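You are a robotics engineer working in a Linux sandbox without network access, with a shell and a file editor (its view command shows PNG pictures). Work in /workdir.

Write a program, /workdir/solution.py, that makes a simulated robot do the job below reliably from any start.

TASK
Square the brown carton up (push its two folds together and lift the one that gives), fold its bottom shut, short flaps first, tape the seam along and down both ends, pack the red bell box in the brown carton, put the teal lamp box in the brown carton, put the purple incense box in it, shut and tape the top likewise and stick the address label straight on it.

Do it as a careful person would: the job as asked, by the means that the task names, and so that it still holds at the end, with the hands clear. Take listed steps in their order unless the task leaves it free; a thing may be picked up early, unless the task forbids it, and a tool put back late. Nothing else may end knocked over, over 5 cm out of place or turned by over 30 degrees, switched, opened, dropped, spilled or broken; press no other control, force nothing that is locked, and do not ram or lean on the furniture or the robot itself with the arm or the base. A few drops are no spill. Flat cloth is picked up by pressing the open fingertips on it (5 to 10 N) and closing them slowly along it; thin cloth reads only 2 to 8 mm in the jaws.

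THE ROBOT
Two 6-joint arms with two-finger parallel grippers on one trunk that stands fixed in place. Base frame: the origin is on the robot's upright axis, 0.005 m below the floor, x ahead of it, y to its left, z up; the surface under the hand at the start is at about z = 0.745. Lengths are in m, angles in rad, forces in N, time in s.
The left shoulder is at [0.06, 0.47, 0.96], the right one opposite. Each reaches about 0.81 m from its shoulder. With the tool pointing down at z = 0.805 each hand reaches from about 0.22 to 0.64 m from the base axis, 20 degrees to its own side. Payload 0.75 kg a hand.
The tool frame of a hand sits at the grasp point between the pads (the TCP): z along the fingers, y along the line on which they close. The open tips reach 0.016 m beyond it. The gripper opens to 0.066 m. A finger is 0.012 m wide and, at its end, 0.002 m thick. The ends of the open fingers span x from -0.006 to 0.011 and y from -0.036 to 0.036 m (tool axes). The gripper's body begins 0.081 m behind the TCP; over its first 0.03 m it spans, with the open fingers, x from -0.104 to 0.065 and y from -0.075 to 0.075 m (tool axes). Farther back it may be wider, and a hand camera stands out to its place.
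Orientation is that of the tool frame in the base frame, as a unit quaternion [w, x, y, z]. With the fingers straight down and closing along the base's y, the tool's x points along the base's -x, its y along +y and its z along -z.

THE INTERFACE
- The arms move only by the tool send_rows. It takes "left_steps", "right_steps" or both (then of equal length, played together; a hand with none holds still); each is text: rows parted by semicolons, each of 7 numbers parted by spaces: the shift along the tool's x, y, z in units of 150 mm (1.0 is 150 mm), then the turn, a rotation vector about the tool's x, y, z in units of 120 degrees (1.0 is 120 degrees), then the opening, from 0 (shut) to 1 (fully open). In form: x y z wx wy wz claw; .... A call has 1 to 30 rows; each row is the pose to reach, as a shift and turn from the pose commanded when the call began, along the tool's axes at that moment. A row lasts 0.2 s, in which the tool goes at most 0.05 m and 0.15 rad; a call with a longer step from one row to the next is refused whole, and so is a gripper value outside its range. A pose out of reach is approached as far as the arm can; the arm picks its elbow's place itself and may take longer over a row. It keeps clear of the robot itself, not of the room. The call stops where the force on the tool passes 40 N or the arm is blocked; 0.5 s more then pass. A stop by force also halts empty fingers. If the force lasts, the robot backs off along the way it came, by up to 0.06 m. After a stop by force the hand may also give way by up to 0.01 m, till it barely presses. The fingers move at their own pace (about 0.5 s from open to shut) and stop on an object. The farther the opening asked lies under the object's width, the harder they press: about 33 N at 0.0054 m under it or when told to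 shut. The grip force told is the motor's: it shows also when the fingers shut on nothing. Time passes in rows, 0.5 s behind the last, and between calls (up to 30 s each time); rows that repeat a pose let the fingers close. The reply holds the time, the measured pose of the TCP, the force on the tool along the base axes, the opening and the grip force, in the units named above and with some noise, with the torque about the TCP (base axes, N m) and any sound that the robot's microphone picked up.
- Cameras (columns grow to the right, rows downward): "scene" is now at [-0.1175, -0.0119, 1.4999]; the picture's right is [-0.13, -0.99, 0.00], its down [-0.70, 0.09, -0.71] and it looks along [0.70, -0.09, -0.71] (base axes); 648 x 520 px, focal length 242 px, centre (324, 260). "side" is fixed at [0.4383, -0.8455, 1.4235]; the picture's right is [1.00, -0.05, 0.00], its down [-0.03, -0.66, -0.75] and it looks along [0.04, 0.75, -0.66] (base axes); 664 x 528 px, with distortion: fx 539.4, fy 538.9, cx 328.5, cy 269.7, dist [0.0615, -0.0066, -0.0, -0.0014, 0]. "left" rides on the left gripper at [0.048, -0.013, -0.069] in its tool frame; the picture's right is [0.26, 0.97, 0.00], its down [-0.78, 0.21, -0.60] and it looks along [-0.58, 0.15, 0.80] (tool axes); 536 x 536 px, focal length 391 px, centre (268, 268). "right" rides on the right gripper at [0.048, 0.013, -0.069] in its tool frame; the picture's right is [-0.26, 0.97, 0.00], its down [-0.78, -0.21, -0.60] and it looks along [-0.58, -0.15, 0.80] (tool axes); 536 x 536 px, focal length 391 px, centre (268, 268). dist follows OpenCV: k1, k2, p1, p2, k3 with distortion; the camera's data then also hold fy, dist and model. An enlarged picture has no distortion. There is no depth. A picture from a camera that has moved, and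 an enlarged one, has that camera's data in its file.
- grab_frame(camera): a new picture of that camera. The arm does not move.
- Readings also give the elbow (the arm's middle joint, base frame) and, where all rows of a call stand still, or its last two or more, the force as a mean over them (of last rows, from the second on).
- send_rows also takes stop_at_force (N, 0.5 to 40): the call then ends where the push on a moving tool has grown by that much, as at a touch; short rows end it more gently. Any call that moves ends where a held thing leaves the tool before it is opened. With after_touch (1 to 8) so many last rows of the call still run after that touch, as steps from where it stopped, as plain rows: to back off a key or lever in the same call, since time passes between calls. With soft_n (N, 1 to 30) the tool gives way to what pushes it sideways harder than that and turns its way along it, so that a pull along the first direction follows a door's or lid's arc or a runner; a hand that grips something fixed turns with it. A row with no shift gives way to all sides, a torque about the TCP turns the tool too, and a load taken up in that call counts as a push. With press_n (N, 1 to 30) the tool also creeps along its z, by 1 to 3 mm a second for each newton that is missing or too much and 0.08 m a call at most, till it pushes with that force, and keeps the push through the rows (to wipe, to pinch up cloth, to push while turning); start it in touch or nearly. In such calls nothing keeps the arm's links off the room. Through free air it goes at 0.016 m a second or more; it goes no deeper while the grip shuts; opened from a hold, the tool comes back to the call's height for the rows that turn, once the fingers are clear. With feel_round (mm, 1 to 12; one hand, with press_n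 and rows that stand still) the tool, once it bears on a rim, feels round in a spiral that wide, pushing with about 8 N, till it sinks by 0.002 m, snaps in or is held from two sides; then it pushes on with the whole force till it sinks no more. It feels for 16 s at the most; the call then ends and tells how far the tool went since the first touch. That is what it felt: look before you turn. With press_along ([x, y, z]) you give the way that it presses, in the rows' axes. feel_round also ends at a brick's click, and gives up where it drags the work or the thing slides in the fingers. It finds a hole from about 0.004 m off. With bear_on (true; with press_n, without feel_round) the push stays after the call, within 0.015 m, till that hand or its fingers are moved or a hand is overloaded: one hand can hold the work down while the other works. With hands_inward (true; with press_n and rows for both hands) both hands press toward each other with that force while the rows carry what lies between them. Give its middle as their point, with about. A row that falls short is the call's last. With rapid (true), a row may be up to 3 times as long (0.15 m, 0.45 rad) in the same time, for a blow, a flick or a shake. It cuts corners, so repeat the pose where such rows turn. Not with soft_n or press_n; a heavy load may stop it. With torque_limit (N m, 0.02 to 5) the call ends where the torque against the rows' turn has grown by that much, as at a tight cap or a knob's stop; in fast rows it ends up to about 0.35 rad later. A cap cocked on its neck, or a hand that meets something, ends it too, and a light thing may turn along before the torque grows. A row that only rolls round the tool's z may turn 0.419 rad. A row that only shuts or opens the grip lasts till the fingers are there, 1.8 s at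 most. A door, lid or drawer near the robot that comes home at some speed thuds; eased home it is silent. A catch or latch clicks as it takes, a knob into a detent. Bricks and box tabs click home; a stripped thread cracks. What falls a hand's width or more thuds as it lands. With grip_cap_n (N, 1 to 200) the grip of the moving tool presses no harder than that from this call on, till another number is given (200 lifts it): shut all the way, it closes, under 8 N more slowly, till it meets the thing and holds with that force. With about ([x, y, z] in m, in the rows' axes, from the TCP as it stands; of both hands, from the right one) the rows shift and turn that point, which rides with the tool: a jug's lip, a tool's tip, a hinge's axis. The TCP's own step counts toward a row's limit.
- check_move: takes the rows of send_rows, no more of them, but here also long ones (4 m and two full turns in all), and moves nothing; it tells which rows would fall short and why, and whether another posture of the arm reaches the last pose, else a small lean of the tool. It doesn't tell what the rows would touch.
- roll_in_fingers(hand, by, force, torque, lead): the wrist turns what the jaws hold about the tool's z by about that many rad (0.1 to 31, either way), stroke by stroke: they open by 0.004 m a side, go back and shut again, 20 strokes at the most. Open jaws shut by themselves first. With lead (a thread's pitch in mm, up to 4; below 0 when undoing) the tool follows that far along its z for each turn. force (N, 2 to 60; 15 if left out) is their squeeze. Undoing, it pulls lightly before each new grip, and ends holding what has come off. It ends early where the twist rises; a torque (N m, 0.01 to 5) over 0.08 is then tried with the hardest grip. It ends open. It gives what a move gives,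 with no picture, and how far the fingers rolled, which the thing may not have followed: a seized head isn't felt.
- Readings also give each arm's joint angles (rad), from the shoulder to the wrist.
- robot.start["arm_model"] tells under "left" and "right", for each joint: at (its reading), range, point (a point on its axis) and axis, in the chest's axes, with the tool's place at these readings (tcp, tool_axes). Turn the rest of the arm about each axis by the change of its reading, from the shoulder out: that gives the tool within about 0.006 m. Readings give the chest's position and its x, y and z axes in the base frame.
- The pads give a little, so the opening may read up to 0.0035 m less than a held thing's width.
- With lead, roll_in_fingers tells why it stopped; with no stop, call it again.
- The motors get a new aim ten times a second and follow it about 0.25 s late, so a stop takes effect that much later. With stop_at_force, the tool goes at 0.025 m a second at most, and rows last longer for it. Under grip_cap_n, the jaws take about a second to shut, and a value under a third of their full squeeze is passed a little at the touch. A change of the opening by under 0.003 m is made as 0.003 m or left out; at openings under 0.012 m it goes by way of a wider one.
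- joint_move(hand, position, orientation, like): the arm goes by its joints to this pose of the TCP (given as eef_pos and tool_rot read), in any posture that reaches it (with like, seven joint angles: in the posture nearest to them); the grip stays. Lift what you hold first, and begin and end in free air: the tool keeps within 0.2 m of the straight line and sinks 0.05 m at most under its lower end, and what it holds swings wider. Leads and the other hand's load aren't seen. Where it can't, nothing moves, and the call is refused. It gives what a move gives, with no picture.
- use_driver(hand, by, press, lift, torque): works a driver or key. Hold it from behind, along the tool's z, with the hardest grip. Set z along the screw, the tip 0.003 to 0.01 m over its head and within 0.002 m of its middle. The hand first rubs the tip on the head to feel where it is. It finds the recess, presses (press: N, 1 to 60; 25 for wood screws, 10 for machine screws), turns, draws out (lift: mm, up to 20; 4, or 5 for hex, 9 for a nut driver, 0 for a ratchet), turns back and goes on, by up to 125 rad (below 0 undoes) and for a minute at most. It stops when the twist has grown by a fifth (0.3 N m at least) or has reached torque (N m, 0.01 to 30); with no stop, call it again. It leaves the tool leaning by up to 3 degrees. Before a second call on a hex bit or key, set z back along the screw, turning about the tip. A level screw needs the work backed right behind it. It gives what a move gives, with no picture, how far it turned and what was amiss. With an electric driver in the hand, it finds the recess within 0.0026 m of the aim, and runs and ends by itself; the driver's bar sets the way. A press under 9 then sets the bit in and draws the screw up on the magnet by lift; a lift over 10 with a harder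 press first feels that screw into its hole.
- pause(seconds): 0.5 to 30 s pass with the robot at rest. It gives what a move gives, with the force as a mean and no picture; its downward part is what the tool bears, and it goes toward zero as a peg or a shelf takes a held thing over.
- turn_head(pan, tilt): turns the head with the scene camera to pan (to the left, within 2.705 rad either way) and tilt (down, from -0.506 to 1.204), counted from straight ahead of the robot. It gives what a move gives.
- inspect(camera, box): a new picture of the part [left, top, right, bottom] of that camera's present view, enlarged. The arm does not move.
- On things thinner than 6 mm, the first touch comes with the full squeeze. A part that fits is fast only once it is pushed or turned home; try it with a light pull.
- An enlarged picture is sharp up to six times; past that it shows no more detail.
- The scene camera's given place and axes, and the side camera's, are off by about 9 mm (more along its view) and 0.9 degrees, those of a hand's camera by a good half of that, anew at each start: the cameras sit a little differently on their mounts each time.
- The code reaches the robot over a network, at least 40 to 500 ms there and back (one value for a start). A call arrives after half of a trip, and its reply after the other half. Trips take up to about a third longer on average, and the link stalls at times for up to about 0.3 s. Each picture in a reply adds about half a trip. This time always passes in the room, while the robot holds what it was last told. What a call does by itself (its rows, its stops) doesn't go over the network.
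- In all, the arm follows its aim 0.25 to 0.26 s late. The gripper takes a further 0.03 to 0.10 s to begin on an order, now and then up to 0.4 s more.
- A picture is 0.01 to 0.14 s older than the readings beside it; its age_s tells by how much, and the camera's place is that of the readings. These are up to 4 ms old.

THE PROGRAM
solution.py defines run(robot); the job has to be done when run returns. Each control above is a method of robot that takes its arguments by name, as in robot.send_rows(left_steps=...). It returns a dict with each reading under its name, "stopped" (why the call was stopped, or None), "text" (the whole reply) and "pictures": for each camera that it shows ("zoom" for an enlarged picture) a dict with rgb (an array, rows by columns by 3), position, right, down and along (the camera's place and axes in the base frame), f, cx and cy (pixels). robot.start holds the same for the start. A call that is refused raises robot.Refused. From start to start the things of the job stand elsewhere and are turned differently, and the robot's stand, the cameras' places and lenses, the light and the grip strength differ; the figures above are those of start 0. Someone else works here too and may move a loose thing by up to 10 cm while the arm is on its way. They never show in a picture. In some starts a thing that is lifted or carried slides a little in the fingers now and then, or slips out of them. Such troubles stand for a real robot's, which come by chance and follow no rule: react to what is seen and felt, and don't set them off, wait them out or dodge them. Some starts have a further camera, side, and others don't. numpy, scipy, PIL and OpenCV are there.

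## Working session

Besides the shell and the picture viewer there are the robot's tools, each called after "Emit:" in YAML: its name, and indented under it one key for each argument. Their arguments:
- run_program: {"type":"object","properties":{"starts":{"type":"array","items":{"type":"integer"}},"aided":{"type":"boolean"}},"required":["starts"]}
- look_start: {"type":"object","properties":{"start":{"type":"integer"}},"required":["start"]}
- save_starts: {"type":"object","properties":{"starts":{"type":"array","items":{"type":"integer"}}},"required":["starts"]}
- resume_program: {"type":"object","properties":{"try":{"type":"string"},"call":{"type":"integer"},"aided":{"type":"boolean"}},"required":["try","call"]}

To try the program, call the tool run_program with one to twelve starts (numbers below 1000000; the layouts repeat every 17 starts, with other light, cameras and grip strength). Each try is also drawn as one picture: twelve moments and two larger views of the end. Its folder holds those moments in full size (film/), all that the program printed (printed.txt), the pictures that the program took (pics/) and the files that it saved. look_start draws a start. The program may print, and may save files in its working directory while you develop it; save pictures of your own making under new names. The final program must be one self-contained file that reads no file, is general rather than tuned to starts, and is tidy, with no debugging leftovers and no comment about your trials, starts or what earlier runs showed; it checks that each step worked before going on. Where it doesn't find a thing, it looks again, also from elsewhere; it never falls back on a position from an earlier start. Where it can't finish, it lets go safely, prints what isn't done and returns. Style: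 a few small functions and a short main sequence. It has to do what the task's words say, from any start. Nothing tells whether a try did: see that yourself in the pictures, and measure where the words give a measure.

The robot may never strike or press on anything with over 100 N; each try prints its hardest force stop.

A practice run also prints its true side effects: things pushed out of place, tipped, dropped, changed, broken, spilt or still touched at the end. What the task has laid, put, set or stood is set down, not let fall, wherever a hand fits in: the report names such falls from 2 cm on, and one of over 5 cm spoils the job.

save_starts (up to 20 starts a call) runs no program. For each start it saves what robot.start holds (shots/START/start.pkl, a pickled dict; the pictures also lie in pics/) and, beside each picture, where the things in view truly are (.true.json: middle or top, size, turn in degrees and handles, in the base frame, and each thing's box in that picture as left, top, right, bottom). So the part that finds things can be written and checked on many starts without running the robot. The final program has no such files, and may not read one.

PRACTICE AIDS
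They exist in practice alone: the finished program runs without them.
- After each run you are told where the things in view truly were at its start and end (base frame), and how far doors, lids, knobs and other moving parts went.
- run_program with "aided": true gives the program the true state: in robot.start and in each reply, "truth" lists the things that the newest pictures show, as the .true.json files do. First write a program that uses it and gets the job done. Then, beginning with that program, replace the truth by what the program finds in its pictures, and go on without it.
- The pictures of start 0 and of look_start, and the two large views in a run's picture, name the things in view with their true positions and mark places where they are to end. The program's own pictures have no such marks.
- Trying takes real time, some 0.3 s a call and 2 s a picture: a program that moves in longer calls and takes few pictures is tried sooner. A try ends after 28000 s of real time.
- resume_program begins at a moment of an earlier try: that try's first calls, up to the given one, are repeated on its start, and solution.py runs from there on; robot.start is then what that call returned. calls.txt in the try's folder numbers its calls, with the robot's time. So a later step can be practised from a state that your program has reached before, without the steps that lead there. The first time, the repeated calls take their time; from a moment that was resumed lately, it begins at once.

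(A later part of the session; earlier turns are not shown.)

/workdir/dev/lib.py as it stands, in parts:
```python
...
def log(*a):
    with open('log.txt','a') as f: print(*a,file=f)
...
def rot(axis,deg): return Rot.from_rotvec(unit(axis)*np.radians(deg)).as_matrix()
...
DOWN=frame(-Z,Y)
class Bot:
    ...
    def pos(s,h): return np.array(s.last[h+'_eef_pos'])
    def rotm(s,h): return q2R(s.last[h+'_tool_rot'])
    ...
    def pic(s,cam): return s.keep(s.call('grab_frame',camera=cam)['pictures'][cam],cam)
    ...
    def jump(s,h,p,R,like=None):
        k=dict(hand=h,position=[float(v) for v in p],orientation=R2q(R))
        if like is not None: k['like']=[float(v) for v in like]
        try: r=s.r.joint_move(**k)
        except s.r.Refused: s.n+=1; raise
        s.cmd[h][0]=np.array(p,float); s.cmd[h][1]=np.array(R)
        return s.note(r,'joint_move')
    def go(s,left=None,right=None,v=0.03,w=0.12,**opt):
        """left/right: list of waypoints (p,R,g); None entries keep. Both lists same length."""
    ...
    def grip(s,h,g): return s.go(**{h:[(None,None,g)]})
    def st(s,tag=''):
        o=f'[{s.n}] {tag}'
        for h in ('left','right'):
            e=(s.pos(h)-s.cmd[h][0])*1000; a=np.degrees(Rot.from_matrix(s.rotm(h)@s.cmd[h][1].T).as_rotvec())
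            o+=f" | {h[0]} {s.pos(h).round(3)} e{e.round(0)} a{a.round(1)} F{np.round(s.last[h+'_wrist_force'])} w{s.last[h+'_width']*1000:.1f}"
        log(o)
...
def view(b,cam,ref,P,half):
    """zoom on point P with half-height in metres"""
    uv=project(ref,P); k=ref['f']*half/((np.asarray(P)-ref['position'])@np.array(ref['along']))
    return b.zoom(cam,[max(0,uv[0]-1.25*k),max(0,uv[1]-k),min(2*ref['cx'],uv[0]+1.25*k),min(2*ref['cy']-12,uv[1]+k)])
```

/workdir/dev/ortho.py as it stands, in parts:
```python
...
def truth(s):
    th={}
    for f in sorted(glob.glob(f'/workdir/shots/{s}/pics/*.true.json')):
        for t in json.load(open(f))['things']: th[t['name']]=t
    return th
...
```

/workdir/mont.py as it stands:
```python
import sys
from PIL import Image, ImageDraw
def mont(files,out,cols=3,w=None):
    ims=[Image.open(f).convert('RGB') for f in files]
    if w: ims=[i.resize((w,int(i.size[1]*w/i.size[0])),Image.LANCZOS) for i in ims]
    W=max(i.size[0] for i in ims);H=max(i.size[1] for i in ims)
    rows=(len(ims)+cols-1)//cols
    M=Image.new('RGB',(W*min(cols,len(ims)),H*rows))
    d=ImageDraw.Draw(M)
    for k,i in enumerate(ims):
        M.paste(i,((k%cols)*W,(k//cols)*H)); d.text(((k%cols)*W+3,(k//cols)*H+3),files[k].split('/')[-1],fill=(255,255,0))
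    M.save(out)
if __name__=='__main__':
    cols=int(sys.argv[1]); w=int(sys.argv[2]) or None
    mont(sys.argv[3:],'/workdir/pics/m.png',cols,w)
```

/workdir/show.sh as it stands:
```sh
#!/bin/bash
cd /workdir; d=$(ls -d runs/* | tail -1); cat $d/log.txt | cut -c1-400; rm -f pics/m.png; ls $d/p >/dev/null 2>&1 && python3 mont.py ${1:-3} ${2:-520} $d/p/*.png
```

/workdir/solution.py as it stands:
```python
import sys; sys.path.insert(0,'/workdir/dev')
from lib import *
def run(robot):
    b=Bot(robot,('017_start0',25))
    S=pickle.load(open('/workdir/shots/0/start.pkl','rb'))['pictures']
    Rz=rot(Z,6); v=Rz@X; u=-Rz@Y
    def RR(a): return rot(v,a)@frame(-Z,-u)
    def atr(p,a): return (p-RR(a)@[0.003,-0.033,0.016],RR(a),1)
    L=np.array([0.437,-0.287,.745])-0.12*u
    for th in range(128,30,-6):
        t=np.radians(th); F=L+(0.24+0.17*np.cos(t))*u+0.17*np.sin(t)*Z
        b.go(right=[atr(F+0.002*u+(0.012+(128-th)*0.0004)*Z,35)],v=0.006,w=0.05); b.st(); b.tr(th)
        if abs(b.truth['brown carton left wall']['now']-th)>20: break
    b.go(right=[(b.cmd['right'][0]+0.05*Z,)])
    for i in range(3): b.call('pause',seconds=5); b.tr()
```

```bash
cd /workdir; ./show.sh 3 450 | sed 's/| l [^|]*//'
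```

```text
[26]  | r [ 0.439 -0.286  0.914] e[-1. -0. -9.] a[-0.7  1.  -0.1] F[ 8.  2. -1.] w65.9
[26] 128 carton [0.438, -0.285, 0.747] yaw-84.0 tilt0 bbf=0 fbf=0 bw=54 lbf=0 lw=126 rbf=-0 rw=126 ltf=0 btf=0 rtf=-0 
[27]  | r [ 0.437 -0.299  0.919] e[ -4.   2. -17.] a[-0.2  2.5  0.1] F[-2.  2. -5.] w65.9
[27] 122 carton [0.438, -0.287, 0.747] yaw-84.0 tilt0 bbf=0 fbf=0 bw=58 lbf=0 lw=122 rbf=-0 rw=122 ltf=0 btf=0 rtf=-0 
[28]  | r [ 0.439 -0.316  0.929] e[ -4.  -0. -18.] a[-0.3  2.5 -0. ] F[ 0.  2. -7.] w65.9
[28] 116 carton [0.438, -0.287, 0.747] yaw-84.0 tilt0 bbf=0 fbf=0 bw=64 lbf=0 lw=116 rbf=-0 rw=116 ltf=0 btf=0 rtf=-0 
[29]  | r [ 0.44  -0.332  0.938] e[ -5.   0. -18.] a[-0.3  2.7 -0.1] F[ 2.  1. -7.] w65.9
[29] 110 carton [0.438, -0.287, 0.747] yaw-84.0 tilt0 bbf=0 fbf=0 bw=70 lbf=0 lw=110 rbf=-0 rw=110 ltf=0 btf=0 rtf=-0 
[30]  | r [ 0.442 -0.349  0.945] e[ -4.   1. -19.] a[-0.2  2.8 -0.1] F[ 1.  1. -8.] w65.9
[30] 104 carton [0.438, -0.287, 0.747] yaw-84.0 tilt0 bbf=0 fbf=0 bw=78 lbf=0 lw=102 rbf=-0 rw=102 ltf=0 btf=0 rtf=-0 
[31]  | r [ 0.445 -0.366  0.951] e[ -4.   1. -18.] a[-0.1  2.8 -0.1] F[-0.  2. -8.] w65.9
[31] 98 carton [0.438, -0.287, 0.747] yaw-84.0 tilt0 bbf=0 fbf=0 bw=101 lbf=0 lw=79 rbf=-0 rw=79 ltf=0 btf=0 rtf=-0 
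[32]  | r [ 0.448 -0.383  0.958] e[ -3.   1. -15.] a[-0.   2.5 -0.1] F[-2.  2. -6.] w65.9
[32] 92 carton [0.438, -0.287, 0.747] yaw-84.0 tilt0 bbf=0 fbf=0 bw=105 lbf=0 lw=75 rbf=-0 rw=75 ltf=0 btf=0 rtf=-0 
[33]  | r [ 0.449 -0.401  0.963] e[ -3.   1. -13.] a[-0.   1.9 -0.1] F[-7.  1. -5.] w65.9
[33] 86 carton [0.438, -0.287, 0.747] yaw-84.0 tilt0 bbf=0 fbf=0 bw=105 lbf=0 lw=75 rbf=-0 rw=75 ltf=0 btf=0 rtf=-0 
[34]  | r [ 0.452 -0.417  0.968] e[-2.  2. -7.] a[ 0.   1.2 -0.1] F[-11.   2.  -3.] w65.9
[34] 80 carton [0.438, -0.287, 0.747] yaw-84.0 tilt0 bbf=0 fbf=0 bw=105 lbf=0 lw=75 rbf=-0 rw=75 ltf=0 btf=0 rtf=-0 
[35]  | r [ 0.453 -0.435  0.97 ] e[-3.  2. -4.] a[ 0.1  0.8 -0.1] F[-12.   4.  -2.] w65.9
[35] 74 carton [0.438, -0.287, 0.747] yaw-84.0 tilt0 bbf=0 bw=105 lbf=0 lw=75 rbf=-0 rw=75 ltf=0 btf=0 rtf=-0 
[36]  | r [ 0.455 -0.452  0.965] e[-2.  2. -5.] a[ 0.1  0.8 -0.1] F[-12.   5.  -2.] w65.9
[36] 68 carton [0.438, -0.287, 0.747] yaw-84.0 tilt0 bbf=0 bw=105 lbf=0 lw=75 rbf=-0 rw=75 ltf=0 btf=0 rtf=-0 
[37]  | r [ 0.457 -0.467  0.96 ] e[-2.  3. -5.] a[ 0.1  0.8 -0.1] F[-13.   4.  -3.] w65.9
[37] 62 carton [0.438, -0.287, 0.747] yaw-84.0 tilt0 bbf=0 bw=105 lbf=0 lw=75 rbf=-0 rw=75 ltf=0 btf=0 rtf=-0 
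[38]  | r [ 0.459 -0.482  0.955] e[-2.  3. -4.] a[ 0.2  0.8 -0.1] F[-13.   4.  -1.] w65.9
[38] 56 carton [0.438, -0.287, 0.747] yaw-84.0 tilt0 bbf=0 bw=105 lbf=0 lw=75 rbf=-0 rw=75 ltf=0 btf=0 rtf=-0 
[39]  | r [ 0.46  -0.496  0.946] e[-2.  3. -4.] a[ 0.2  0.8 -0.1] F[-11.   6.  -2.] w65.9
[39] 50 carton [0.438, -0.287, 0.747] yaw-84.0 tilt0 bbf=0 bw=105 lbf=0 lw=75 rbf=-0 rw=75 ltf=0 btf=0 rtf=-0 
[41]  carton [0.438, -0.287, 0.747] yaw-84.0 tilt0 bbf=0 bw=105 lbf=0 lw=75 rbf=-0 rw=75 ltf=0 btf=0 rtf=-0 
[42]  carton [0.438, -0.287, 0.747] yaw-84.0 tilt0 bbf=0 bw=105 lbf=0 lw=75 rbf=-0 rw=75 ltf=0 btf=0 rtf=-0 
[43]  carton [0.438, -0.287, 0.747] yaw-84.0 tilt0 bbf=0 bw=105 lbf=0 lw=75 rbf=-0 rw=75 ltf=0 btf=0 rtf=-0 
```

```bash
cd /workdir
python3 mont.py 3 520 runs/005_start0/p/003_scenez.png runs/005_start0/p/004_right.png runs/005_start0/p/008_scenez.png runs/005_start0/p/012_side.png runs/005_start0/p/013_right.png runs/005_start0/p/009_right.png; cat runs/005_start0/solution.py; ls runs/00[234]_start0/pics
```

```text
import sys; sys.path.insert(0,'/workdir/dev')
from lib import *
def run(robot):
    b=Bot(robot)
    S=robot.start['pictures']
    Rz=rot(Z,8); v=Rz@X; u=-Rz@Y
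    h=np.array([0.364,-0.585,0.786])+0.025*v
    R=Rz@DOWN
    b.jump('right',h+0.1*Z,R); b.st()
    b.go(right=[(h+0.004*Z,R,0.8)],v=0.02); b.st()
    view(b,'scene',S['scene'],h+0.03*v,0.1); b.pic('right')
    b.grip('right',0); b.st(); log(b.truth['red tape gun'],b.last['right_grip_force'])
    b.pic('right')
    b.go(right=[(h+0.1*Z,R)],v=0.01); b.st(); log(b.truth['red tape gun'])
    view(b,'scene',S['scene'],h+0.08*v+0.08*Z,0.15); b.pic('right')
    b.call('pause',seconds=10); b.st(); log(b.truth['red tape gun'])
    b.go(right=[(h+0.1*Z+0.2*Y,R),(h+0.1*Z+0.2*Y,rot(Z,60)@R)],v=0.03); b.st(); log(b.truth['red tape gun'])
    b.pic('side'); b.pic('right')
runs/002_start0/pics:
000_left.json
000_left.png
000_right.json
000_right.png
000_scene.json
000_scene.png
000_side.json
000_side.png
001_zoom.json
001_zoom.png
002_zoom.json
002_zoom.png
003_zoom.json
003_zoom.png
004_zoom.json
004_zoom.png
005_zoom.json
005_zoom.png
006_zoom.json
006_zoom.png
007_zoom.json
007_zoom.png
008_zoom.json
008_zoom.png
009_zoom.json
009_zoom.png
010_zoom.json
010_zoom.png

runs/003_start0/pics:
000_left.json
000_left.png
000_right.json
000_right.png
000_scene.json
000_scene.png
000_side.json
000_side.png
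002_right.json
002_right.png

runs/004_start0/pics:
000_left.json
000_left.png
000_right.json
000_right.png
000_scene.json
000_scene.png
000_side.json
000_side.png
003_right.json
003_right.png
004_zoom.json
004_zoom.png
008_right.json
008_right.png
009_zoom.json
009_zoom.png
011_right.json
011_right.png
012_zoom.json
012_zoom.png
015_right.json
015_right.png
016_zoom.json
016_zoom.png
```

View /workdir/pics/m.png

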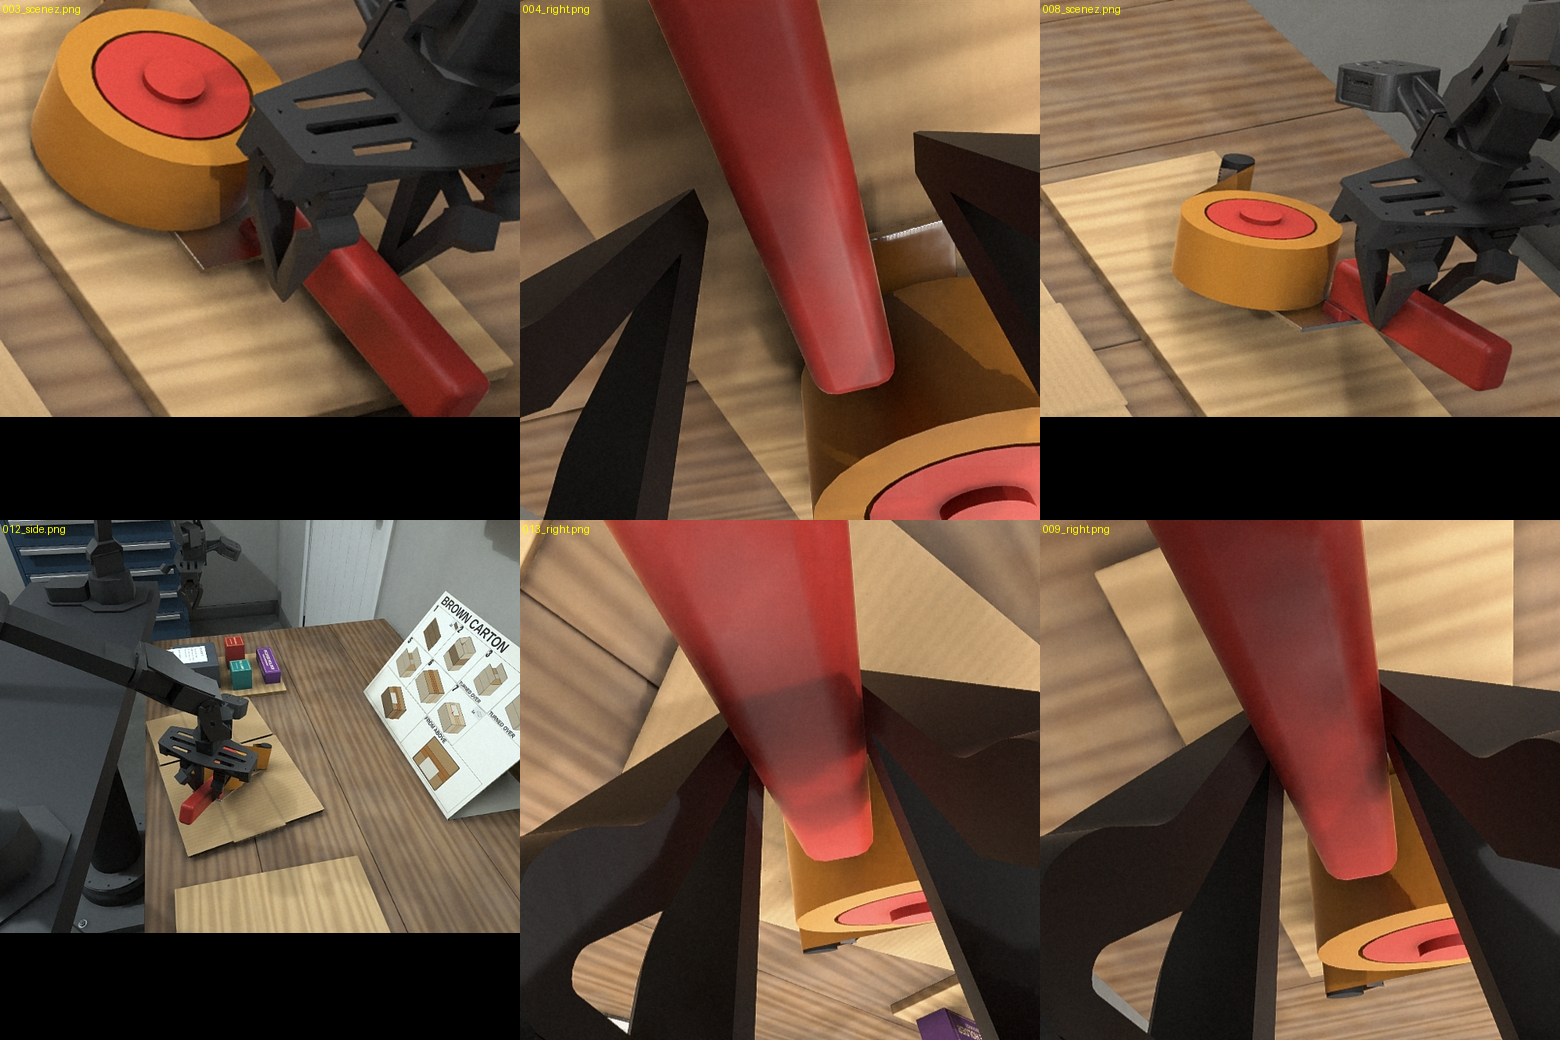

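```bash
cd /workdir; python3 mont.py 3 500 runs/004_start0/pics/00[38]_right.png runs/004_start0/pics/0{04,09,12,16}_zoom.png; cat runs/005_start0/log.txt | cut -c1-300
```

```text
[1]  | l [0.341 0.096 0.988] e[0. 0. 0.] a[0. 0. 0.] F[-1.  1.  1.] w65.9 | r [ 0.389 -0.58   0.884] e[-0.  1. -2.] a[0.1 0.4 0. ] F[3. 0. 4.] w65.9
[2]  | l [0.341 0.096 0.988] e[0. 0. 0.] a[0. 0. 0.] F[-1.  1. -0.] w65.9 | r [ 0.39  -0.581  0.791] e[1. 0. 1.] a[-0.1  0.1  0.1] F[ 3. -0.  5.] w52.9
[5]  | l [0.341 0.096 0.988] e[0. 0. 0.] a[0. 0. 0.] F[-1.  1. -0.] w65.9 | r [ 0.389 -0.581  0.79 ] e[ 0.  0. -0.] a[-0.1  0.1  0.1] F[-0.  0.  6.] w21.8
{'name': 'red tape gun', 'centre': [0.454, -0.555, 0.786], 'size': [0.307, 0.125, 0.058], 'yaw': 8.0, 'tilt': 0, 'foot_top_z': [0.757, 0.815], 'handles': [[0.364, -0.584, 0.786]], 'n': 5} 32.9
[7]  | l [0.341 0.096 0.988] e[0. 0. 0.] a[0. 0. 0.] F[-1.  0.  0.] w65.9 | r [ 0.381 -0.578  0.865] e[ -8.   3. -21.] a[0.8 3.3 0. ] F[  0.   0. -12.] w21.8
{'name': 'red tape gun', 'centre': [0.445, -0.55, 0.838], 'size': [0.307, 0.125, 0.058], 'yaw': 8.0, 'tilt': 21, 'foot_top_z': [0.753, 0.922], 'handles': [[0.36, -0.579, 0.869]], 'n': 7}
[10]  | l [0.341 0.096 0.988] e[0. 0. 0.] a[0. 0. 0.] F[-0.  1.  0.] w65.9 | r [ 0.381 -0.578  0.866] e[ -8.   3. -20.] a[0.8 3.3 0. ] F[  1.   0. -12.] w21.8
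{'name': 'red tape gun', 'centre': [0.445, -0.55, 0.838], 'size': [0.307, 0.125, 0.058], 'yaw': 8.0, 'tilt': 21, 'foot_top_z': [0.753, 0.923], 'handles': [[0.36, -0.579, 0.869]], 'n': 10}
[11]  | l [0.341 0.096 0.988] e[0. 0. 0.] a[0. 0. 0.] F[-1.  1.  0.] w65.9 | r [ 0.382 -0.384  0.878] e[-6. -3. -8.] a[-0.7  1.6 -0.6] F[-6. -2. -3.] w21.8
{'name': 'red tape gun', 'centre': [0.39, -0.318, 0.846], 'size': [0.307, 0.125, 0.058], 'yaw': 67.0, 'tilt': 24, 'foot_top_z': [0.754, 0.938], 'handles': [[0.373, -0.404, 0.882]], 'n': 11}
```

View /workdir/pics/m.png

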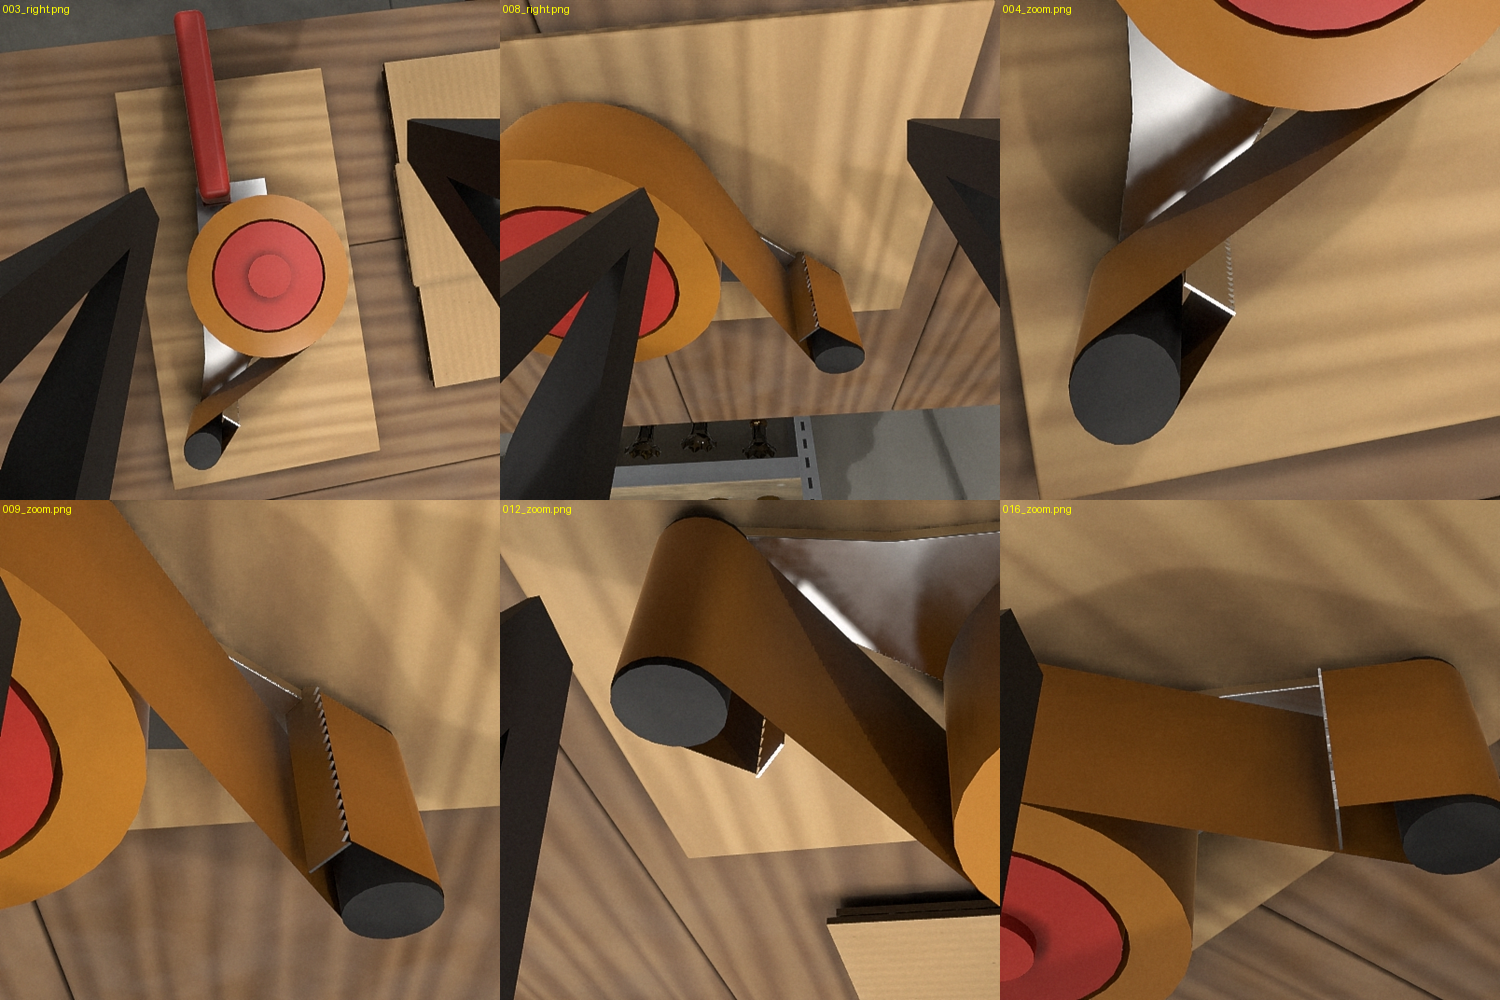

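```bash
cd /workdir
cat >> dev/lib.py <<'EOF'
def gun(b,tag=''):
    t=b.truth['red tape gun']; R=b.rotm('right'); p=b.pos('right')
    log(f"[{b.n}] {tag} gun{'' if t['n']==b.n else ' OLD'} c{t['centre']} h{t['handles'][0]} yaw{t['yaw']} tilt{t['tilt']} foot{t['foot_top_z'][0]} | in tool: h{(R.T@(t['handles'][0]-p)*1000).round()} c-h{(R.T@(np.array(t['centre'])-t['handles'][0])*1000).round()}")
EOF
cat > solution.py <<'EOF'
import sys; sys.path.insert(0,'/workdir/dev')
from lib import *
def run(robot):
    b=Bot(robot)
    S=robot.start['pictures']
    Rz=rot(Z,8); v=Rz@X; u=-Rz@Y
    h=np.array([0.364,-0.585,0.786])
    def RP(a): return rot(u,a)@Rz@DOWN
    R=RP(30); p=h+0.015*v-R@[0.003,0,0.01]
    b.jump('right',p-0.08*R[:,2],R); b.st()
    b.go(right=[(p,R,0.7)],v=0.02); b.grip('right',0); b.st(); gun(b)
    b.go(right=[(p+0.12*Z+0.03*v,R)],v=0.015); b.st(); gun(b)
    b.go(right=[(p+0.2*Z+0.06*v,R)],v=0.015); b.st(); gun(b)
    b.go(right=[(p+0.32*Z+0.06*v,R)],v=0.015); b.st(); gun(b)
    q=np.array([0.43,-0.2,1.08])
    b.go(right=[(q,R)],v=0.02); b.st(); gun(b); b.pic('side')
    for cap in (20,12,8,5):
        b.go(right=[(q,R,0)]*3,grip_cap_n=cap); b.st(); gun(b,cap)
    b.go(right=[(q,R,0)]*3,grip_cap_n=200); b.st(); gun(b)
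    b.pic('side'); b.pic('right'); view(b,'scene',S['scene'],q-0.15*Z,0.22)
EOF
```

```text
(no output)
```

Emit:
run_program:
  starts: [0]
  aided: true

```text
start 0: the program ran to its end; ended at 24 s after 16 calls; force stops 0; side effects: order gun is still touched; picture: runs/020_start0/film.png
truly, at the start (base frame, m): brown carton middle [0.411, -0.132, 0.747], turned -82.0 degrees; red bell box middle [0.431, 0.189, 0.794], turned -82.0 degrees; brown carton inside top [0.367, -0.138, 0.833], turned -82.0 degrees; teal lamp box middle [0.445, 0.09, 0.787], turned -82.0 degrees; purple incense box middle [0.522, 0.151, 0.775], turned -82.0 degrees; address label middle [0.3, 0.12, 0.832], turned -82.0 degrees; label feeder middle [0.325, 0.124, 0.794], turned -82.0 degrees; order board middle [0.394, 0.133, 0.751], turned -82.0 degrees; brown carton back bottom flap middle [0.342, -0.313, 0.756], turned to 0.0 degrees (shut 90.0, open 0.0); brown carton front bottom flap middle [0.318, -0.145, 0.747], turned to 0.0 degrees (shut 90.0, open 0.0); brown carton back wall middle [0.435, -0.3, 0.756], turned to 178.0 degrees (shut 90.0, open 0.0); brown carton left bottom flap middle [0.317, -0.11, 0.753], turned to 0.0 degrees (shut 90.0, open 0.0); brown carton left wall middle [0.406, -0.097, 0.753], turned to 2.0 degrees (shut 90.0, open 0.0); brown carton right bottom flap middle [0.351, -0.348, 0.75], turned to -0.0 degrees (shut 90.0, open 0.0); brown carton right wall middle [0.44, -0.335, 0.75], turned to 2.0 degrees (shut 90.0, open 0.0); brown carton left top flap middle [0.495, -0.085, 0.753], turned to 0.0 degrees (shut 90.0, open 0.0)
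truly, at the end (base frame, m): brown carton middle [0.411, -0.132, 0.747], turned -82.0 degrees; red bell box middle [0.431, 0.189, 0.794], turned -82.0 degrees; brown carton inside top [0.367, -0.138, 0.833], turned -82.0 degrees; teal lamp box middle [0.445, 0.09, 0.787], turned -82.0 degrees; purple incense box middle [0.522, 0.151, 0.775], turned -82.0 degrees; address label middle [0.3, 0.12, 0.832], turned -82.0 degrees; red tape gun middle [0.429, -0.189, 0.971], turned 73.0 degrees; label feeder middle [0.325, 0.124, 0.794], turned -82.0 degrees; order board middle [0.394, 0.133, 0.751], turned -82.0 degrees; brown carton left wall middle [0.406, -0.097, 0.753], turned to 2.0 degrees (shut 90.0, open 0.0); brown carton left bottom flap middle [0.317, -0.11, 0.753], turned to 0.0 degrees (shut 90.0, open 0.0); brown carton back wall middle [0.435, -0.3, 0.756], turned to 178.0 degrees (shut 90.0, open 0.0); brown carton back top flap middle [0.528, -0.287, 0.756], turned to 0.0 degrees (shut 90.0, open 0.0); brown carton left top flap middle [0.495, -0.085, 0.753], turned to 0.0 degrees (shut 90.0, open 0.0); brown carton back bottom flap middle [0.342, -0.313, 0.756], turned to 0.0 degrees (shut 90.0, open 0.0); brown carton front top flap middle [0.504, -0.119, 0.747], turned to 0.0 degrees (shut 90.0, open 0.0)
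truly, parts that move: brown carton back bottom flap turns from 90 (shut) to 0 (open) degrees: 0 at the start, 0 to 0 on the way, 0 at the end; brown carton front bottom flap turns from 90 (shut) to 0 (open) degrees: 0 at the start, 0 to 0 on the way, 0 at the end; brown carton back wall turns from 90 (shut) to 0 (open) degrees: 178 at the start, 178 to 178 on the way, 178 at the end; brown carton left bottom flap turns from 90 (shut) to 0 (open) degrees: 0 at the start, 0 to 0 on the way, 0 at the end; brown carton left wall turns from 90 (shut) to 0 (open) degrees: 2 at the start, 2 to 2 on the way, 2 at the end; brown carton right bottom flap turns from 90 (shut) to 0 (open) degrees: -0 at the start, -0 to -0 on the way, -0 at the end; brown carton right wall turns from 90 (shut) to 0 (open) degrees: 2 at the start, 2 to 2 on the way, 2 at the end; brown carton left top flap turns from 90 (shut) to 0 (open) degrees: 0 at the start, 0 to 0 on the way, 0 at the end
```

```bash
cd /workdir; ./show.sh 4 400 | sed 's/| l [^|]*//'
```

```text
[1]  | r [ 0.335 -0.586  0.858] e[-1.  3. -7.] a[1.1 1.2 0.5] F[ 8. -6. -4.] w65.9
[3]  | r [ 0.371 -0.58   0.793] e[-5.  3. -3.] a[0.3 0.7 0. ] F[-9.  4.  6.] w22.6
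[3]  gun c[0.454, -0.556, 0.786] h[0.365, -0.588, 0.786] yaw9.0 tilt0 foot0.757 | in tool: h[10. -7.  3.] c-h[-81.  19.  45.]
[4]  | r [ 0.398 -0.577  0.895] e[ -8.   2. -21.] a[1.1 2.8 0.3] F[  1.  -2. -13.] w21.8
[4]  gun c[0.472, -0.55, 0.853] h[0.392, -0.58, 0.894] yaw9.0 tilt27 foot0.752 | in tool: h[ 7. -2. -2.] c-h[-55.  17.  75.]
[5]  | r [ 0.432 -0.576  0.973] e[ -4.  -2. -23.] a[0.9 3.  0.4] F[  1.  -1. -12.] w21.8
[5]  gun c[0.49, -0.547, 0.911] h[0.427, -0.578, 0.975] yaw12.0 tilt45 foot0.778 | in tool: h[ 4. -1. -4.] c-h[-30.  20.  88.]
[6]  | r [ 0.438 -0.578  1.094] e[  2.  -3. -22.] a[0.8 3.  0.5] F[ -0.   1. -11.] w21.8
[6]  gun c[0.495, -0.546, 1.032] h[0.433, -0.578, 1.097] yaw13.0 tilt45 foot0.899 | in tool: h[ 3.  1. -4.] c-h[-29.  21.  88.]
[7]  | r [ 0.428 -0.204  1.065] e[ -2.  -4. -15.] a[-0.9  1.5  0.3] F[-10.  -9. -11.] w21.8
[7]  gun c[0.48, -0.184, 0.995] h[0.42, -0.21, 1.064] yaw9.0 tilt47 foot0.861 | in tool: h[ 9. -5. -3.] c-h[-23.  18.  91.]
[9]  | r [ 0.429 -0.203  1.066] e[ -1.  -3. -14.] a[-1.3  1.3  0.4] F[-11. -10. -10.] w21.8
[9] 20 gun c[0.457, -0.187, 0.979] h[0.426, -0.21, 1.066] yaw10.0 tilt69 foot0.825 | in tool: h[ 3. -7. -2.] c-h[11. 20. 92.]
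[10]  | r [ 0.429 -0.203  1.066] e[ -1.  -3. -14.] a[-1.2  1.5  0. ] F[-11. -10. -11.] w21.8
[10] 12 gun c[0.453, -0.187, 0.978] h[0.426, -0.21, 1.066] yaw10.0 tilt72 foot0.822 | in tool: h[ 3. -7. -2.] c-h[15. 20. 91.]
[11]  | r [ 0.429 -0.203  1.066] e[ -1.  -3. -14.] a[-1.2  1.4  0. ] F[-5. -4. -4.] w21.8
[11] 8 gun c[0.43, -0.19, 0.972] h[0.431, -0.209, 1.065] yaw62.0 tilt89 foot0.817 | in tool: h[-1. -7.  1.] c-h[43. 21. 82.]
[12]  | r [ 0.429 -0.203  1.066] e[ -1.  -3. -14.] a[-1.2  1.4  0. ] F[-5. -4. -4.] w21.8
[12] 5 gun c[0.43, -0.19, 0.972] h[0.431, -0.209, 1.065] yaw62.0 tilt89 foot0.817 | in tool: h[-1. -7.  1.] c-h[43. 21. 82.]
[13]  | r [ 0.428 -0.202  1.066] e[ -2.  -2. -15.] a[-1.   1.5  0.2] F[-9. -6. -8.] w21.8
[13]  gun c[0.429, -0.189, 0.971] h[0.431, -0.208, 1.065] yaw73.0 tilt90 foot0.817 | in tool: h[-1. -6.  1.] c-h[44. 20. 83.]
```

View /workdir/pics/m.png

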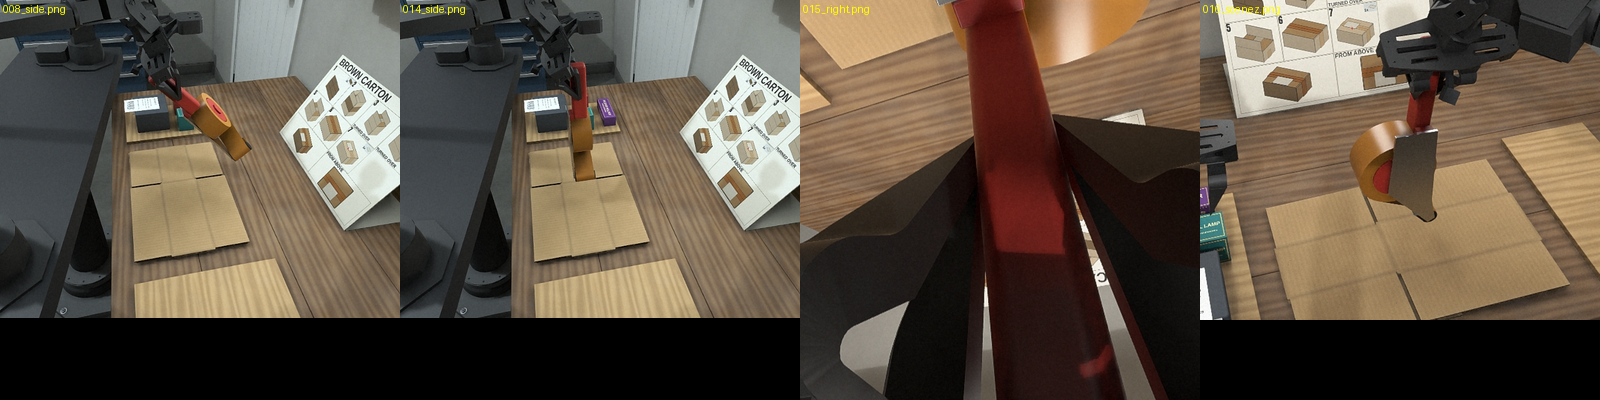

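```bash
cd /workdir
cat > solution.py <<'EOF'
import sys; sys.path.insert(0,'/workdir/dev')
from lib import *
def run(robot):
    b=Bot(robot,('020_start0',13))
    S=pickle.load(open('/workdir/shots/0/start.pkl','rb'))['pictures']
    Rz=rot(Z,8); v=Rz@X; u=-Rz@Y
    q,R,_=b.cmd['right']
    C=np.array([0.43,-0.28,0.79])
    def rep(tag,pic=False):
        b.st(tag); gun(b); log(b.truth['brown carton back wall']['centre'],[n for n in b.truth if 'tape' in n])
        if pic: view(b,'scene',S['scene'],C,0.12)
    q=q-0.06*Z; b.go(right=[(q,)],v=0.01); rep('above')
    q=q-0.012*Z; b.go(right=[(q,)],v=0.005); rep('near')
    q=q-0.008*Z; b.go(right=[(q,)],v=0.005); rep('touch')
    q=q-0.008*Z; b.go(right=[(q,)],v=0.005); rep('press',1)
    for k in range(3):
        q=q+0.035*u; b.go(right=[(q,)],v=0.005); rep('drag',k!=1)
    q=q+0.05*Z; b.go(right=[(q,)],v=0.005); rep('lift',1)
    q=q+0.05*Z; b.go(right=[(q,)],v=0.005); rep('lift',1)
    b.pic('side')
EOF
```

```text
(no output)
```

Emit:
resume_program:
  try: "020_start0"
  call: 13
  aided: true

```text
start 0: the program ran to its end; ended at 42 s after 15 calls; force stops 0; side effects: order gun is still touched; picture: runs/021_start0/film.png
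truly, at the start (base frame, m): brown carton middle [0.411, -0.132, 0.747], turned -82.0 degrees; red bell box middle [0.431, 0.189, 0.794], turned -82.0 degrees; brown carton inside top [0.367, -0.138, 0.833], turned -82.0 degrees; teal lamp box middle [0.445, 0.09, 0.787], turned -82.0 degrees; purple incense box middle [0.522, 0.151, 0.775], turned -82.0 degrees; address label middle [0.3, 0.12, 0.832], turned -82.0 degrees; label feeder middle [0.325, 0.124, 0.794], turned -82.0 degrees; order board middle [0.394, 0.133, 0.751], turned -82.0 degrees; brown carton back bottom flap middle [0.342, -0.313, 0.756], turned to 0.0 degrees (shut 90.0, open 0.0); brown carton front bottom flap middle [0.318, -0.145, 0.747], turned to 0.0 degrees (shut 90.0, open 0.0); brown carton back wall middle [0.435, -0.3, 0.756], turned to 178.0 degrees (shut 90.0, open 0.0); brown carton left bottom flap middle [0.317, -0.11, 0.753], turned to 0.0 degrees (shut 90.0, open 0.0); brown carton left wall middle [0.406, -0.097, 0.753], turned to 2.0 degrees (shut 90.0, open 0.0); brown carton right bottom flap middle [0.351, -0.348, 0.75], turned to -0.0 degrees (shut 90.0, open 0.0); brown carton right wall middle [0.44, -0.335, 0.75], turned to 2.0 degrees (shut 90.0, open 0.0); brown carton left top flap middle [0.495, -0.085, 0.753], turned to 0.0 degrees (shut 90.0, open 0.0)
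truly, at the end (base frame, m): brown carton middle [0.411, -0.132, 0.747], turned -82.0 degrees; red bell box middle [0.431, 0.189, 0.794], turned -82.0 degrees; brown carton inside top [0.367, -0.138, 0.833], turned -82.0 degrees; teal lamp box middle [0.445, 0.09, 0.787], turned -82.0 degrees; purple incense box middle [0.522, 0.151, 0.775], turned -82.0 degrees; address label middle [0.3, 0.12, 0.832], turned -82.0 degrees; red tape gun middle [0.441, -0.291, 0.972], turned -164.0 degrees; label feeder middle [0.325, 0.124, 0.794], turned -82.0 degrees; order board middle [0.394, 0.133, 0.751], turned -82.0 degrees; brown carton back wall middle [0.435, -0.3, 0.756], turned to 178.0 degrees (shut 90.0, open 0.0); brown carton left wall middle [0.406, -0.097, 0.753], turned to 2.0 degrees (shut 90.0, open 0.0); brown carton left bottom flap middle [0.317, -0.11, 0.753], turned to 0.0 degrees (shut 90.0, open 0.0); brown carton right wall middle [0.44, -0.335, 0.75], turned to 2.0 degrees (shut 90.0, open 0.0); brown carton back top flap middle [0.528, -0.287, 0.756], turned to 0.0 degrees (shut 90.0, open 0.0); brown carton back bottom flap middle [0.342, -0.313, 0.756], turned to 0.0 degrees (shut 90.0, open 0.0); brown carton right top flap middle [0.529, -0.322, 0.75], turned to 0.0 degrees (shut 90.0, open 0.0)
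truly, parts that move: brown carton back bottom flap turns from 90 (shut) to 0 (open) degrees: 0 at the start, 0 to 0 on the way, 0 at the end; brown carton front bottom flap turns from 90 (shut) to 0 (open) degrees: 0 at the start, 0 to 0 on the way, 0 at the end; brown carton back wall turns from 90 (shut) to 0 (open) degrees: 178 at the start, 178 to 178 on the way, 178 at the end; brown carton left bottom flap turns from 90 (shut) to 0 (open) degrees: 0 at the start, 0 to 0 on the way, 0 at the end; brown carton left wall turns from 90 (shut) to 0 (open) degrees: 2 at the start, 2 to 2 on the way, 2 at the end; brown carton right bottom flap turns from 90 (shut) to 0 (open) degrees: -0 at the start, -0 to -0 on the way, 0 at the end; brown carton right wall turns from 90 (shut) to 0 (open) degrees: 2 at the start, 2 to 2 on the way, 2 at the end; brown carton left top flap turns from 90 (shut) to 0 (open) degrees: 0 at the start, 0 to 0 on the way, 0 at the end
```

```bash
cd /workdir; ./show.sh 3 500 | sed 's/| l [^|]*//'
```

```text
[14] above | r [ 0.43  -0.201  1.016] e[-1. -1. -4.] a[-0.8  1.   0. ] F[1. 0. 3.] w21.8
[14]  gun c[0.432, -0.189, 0.922] h[0.432, -0.208, 1.015] yaw52.0 tilt89 foot0.767 | in tool: h[-1. -7.  1.] c-h[42. 20. 83.]
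[0.435, -0.3, 0.756] ['red tape gun', 'tape gun board']
[15] near | r [ 0.43  -0.2    1.007] e[-0.  0. -1.] a[-0.7  0.4  0.4] F[4. 4. 8.] w21.8
[15]  gun c[0.433, -0.188, 0.913] h[0.433, -0.207, 1.006] yaw35.0 tilt89 foot0.758 | in tool: h[-2. -7.  2.] c-h[43. 20. 82.]
[0.435, -0.3, 0.756] ['red tape gun', 'tape gun board']
[16] touch | r [ 0.432 -0.198  1.006] e[2. 2. 6.] a[-0.3 -0.6  0.8] F[ 6.  5. 15.] w21.8
[16]  gun c[0.435, -0.187, 0.912] h[0.436, -0.205, 1.006] yaw39.0 tilt89 foot0.758 | in tool: h[-2. -7.  2.] c-h[46. 19. 82.]
[0.435, -0.3, 0.756] ['red tape gun', 'tape gun board']
[17] press | r [ 0.434 -0.197  1.006] e[ 4.  3. 14.] a[ 0.3 -1.6  1.1] F[ 7.  8. 21.] w21.8
[17]  gun c[0.435, -0.186, 0.912] h[0.438, -0.204, 1.005] yaw52.0 tilt90 foot0.758 | in tool: h[-2. -8.  2.] c-h[49. 18. 79.]
[0.435, -0.3, 0.756] ['red tape gun', 'tape gun board']
[19] drag | r [ 0.438 -0.23   1.005] e[ 3.  5. 13.] a[ 0.4 -2.   1.1] F[ 6.  8. 20.] w21.8
[19]  gun c[0.44, -0.218, 0.911] h[0.442, -0.236, 1.005] yaw50.0 tilt90 foot0.757 | in tool: h[-2. -7.  2.] c-h[49. 18. 80.]
[0.435, -0.301, 0.755] ['red tape gun', 'tape gun board']
[21] drag | r [ 0.442 -0.266  1.004] e[ 3.  4. 12.] a[ 0.1 -1.9  1. ] F[ 8.  7. 20.] w21.8
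[21]  gun c[0.444, -0.254, 0.91] h[0.446, -0.272, 1.004] yaw55.0 tilt90 foot0.756 | in tool: h[-2. -7.  1.] c-h[49. 18. 80.]
[0.435, -0.301, 0.755] ['red tape gun', 'tape gun board']
[22] drag | r [ 0.449 -0.3    1.003] e[ 4.  4. 11.] a[-0.  -1.7  1. ] F[ 7.  7. 20.] w21.8
[22]  gun c[0.45, -0.287, 0.909] h[0.452, -0.305, 1.002] yaw59.0 tilt90 foot0.755 | in tool: h[-2. -5.  2.] c-h[48. 19. 80.]
[0.435, -0.301, 0.755] ['red tape gun', 'tape gun board']
[24] lift | r [ 0.443 -0.305  1.022] e[ -2.  -1. -20.] a[-1.5  2.5 -0. ] F[ -4.  -1. -10.] w21.8
[24]  gun c[0.44, -0.293, 0.928] h[0.446, -0.309, 1.021] yaw-165.0 tilt93 foot0.773 | in tool: h[-2. -5.  2.] c-h[46. 18. 81.]
[0.435, -0.3, 0.756] ['red tape gun', 'tape gun board']
[26] lift | r [ 0.446 -0.303  1.066] e[  1.   1. -26.] a[-1.8  3.3  0.1] F[  2.   1. -12.] w21.8
[26]  gun c[0.441, -0.291, 0.972] h[0.448, -0.306, 1.066] yaw-164.0 tilt93 foot0.817 | in tool: h[-2. -3.  1.] c-h[46. 18. 82.]
[0.435, -0.3, 0.756] ['red tape gun', 'tape gun board']
```

View /workdir/pics/m.png

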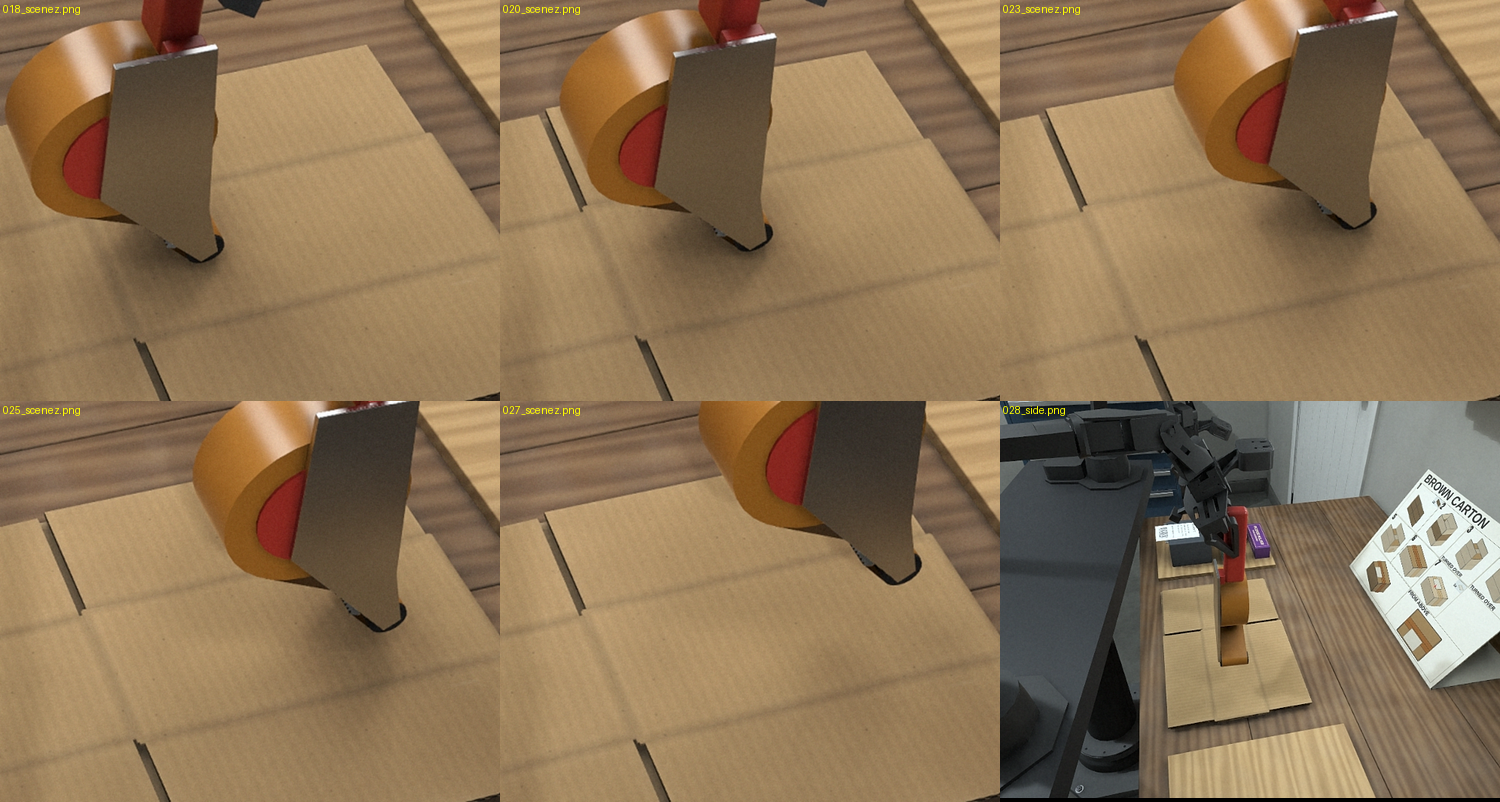

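```bash
cd /workdir; cat > solution.py <<'EOF'
import sys; sys.path.insert(0,'/workdir/dev')
from lib import *
def run(robot):
    b=Bot(robot,('020_start0',13))
    S=pickle.load(open('/workdir/shots/0/start.pkl','rb'))['pictures']
    Rz=rot(Z,8); v=Rz@X; u=-Rz@Y
    q,R0,_=b.cmd['right']
    off=R0.T@(np.array([0.435,-0.238,0.772])-np.array([.43,-.2,1.007]))
    def at(p,R): return (p-R@off,R)
    W=np.array([0.406,-0.097,0.755+0.0125])
    def rep(tag,pic=False):
        b.st(tag); gun(b); log(b.truth['brown carton back wall']['centre'],[n for n in b.truth if 'tape' in n])
        if pic: view(b,'scene',S['scene'],W+0.03*Z,0.12)
    R=rot(Z,90)@R0
    for a in (0,-35,35):
        Ra=rot(u,a)@R
        b.go(right=[at(W+0.04*Z-0.02*v,Ra)],v=0.02); rep('above')
        b.go(right=[at(W-0.012*Z-0.02*v,Ra)],v=0.008); rep('press')
        b.go(right=[at(W-0.012*Z+0.07*v,Ra)],v=0.005); rep('drag',1)
        b.go(right=[at(W+0.05*Z+0.07*v,Ra)],v=0.008); rep('lift',1)
EOF
```

```text
(no output)
```

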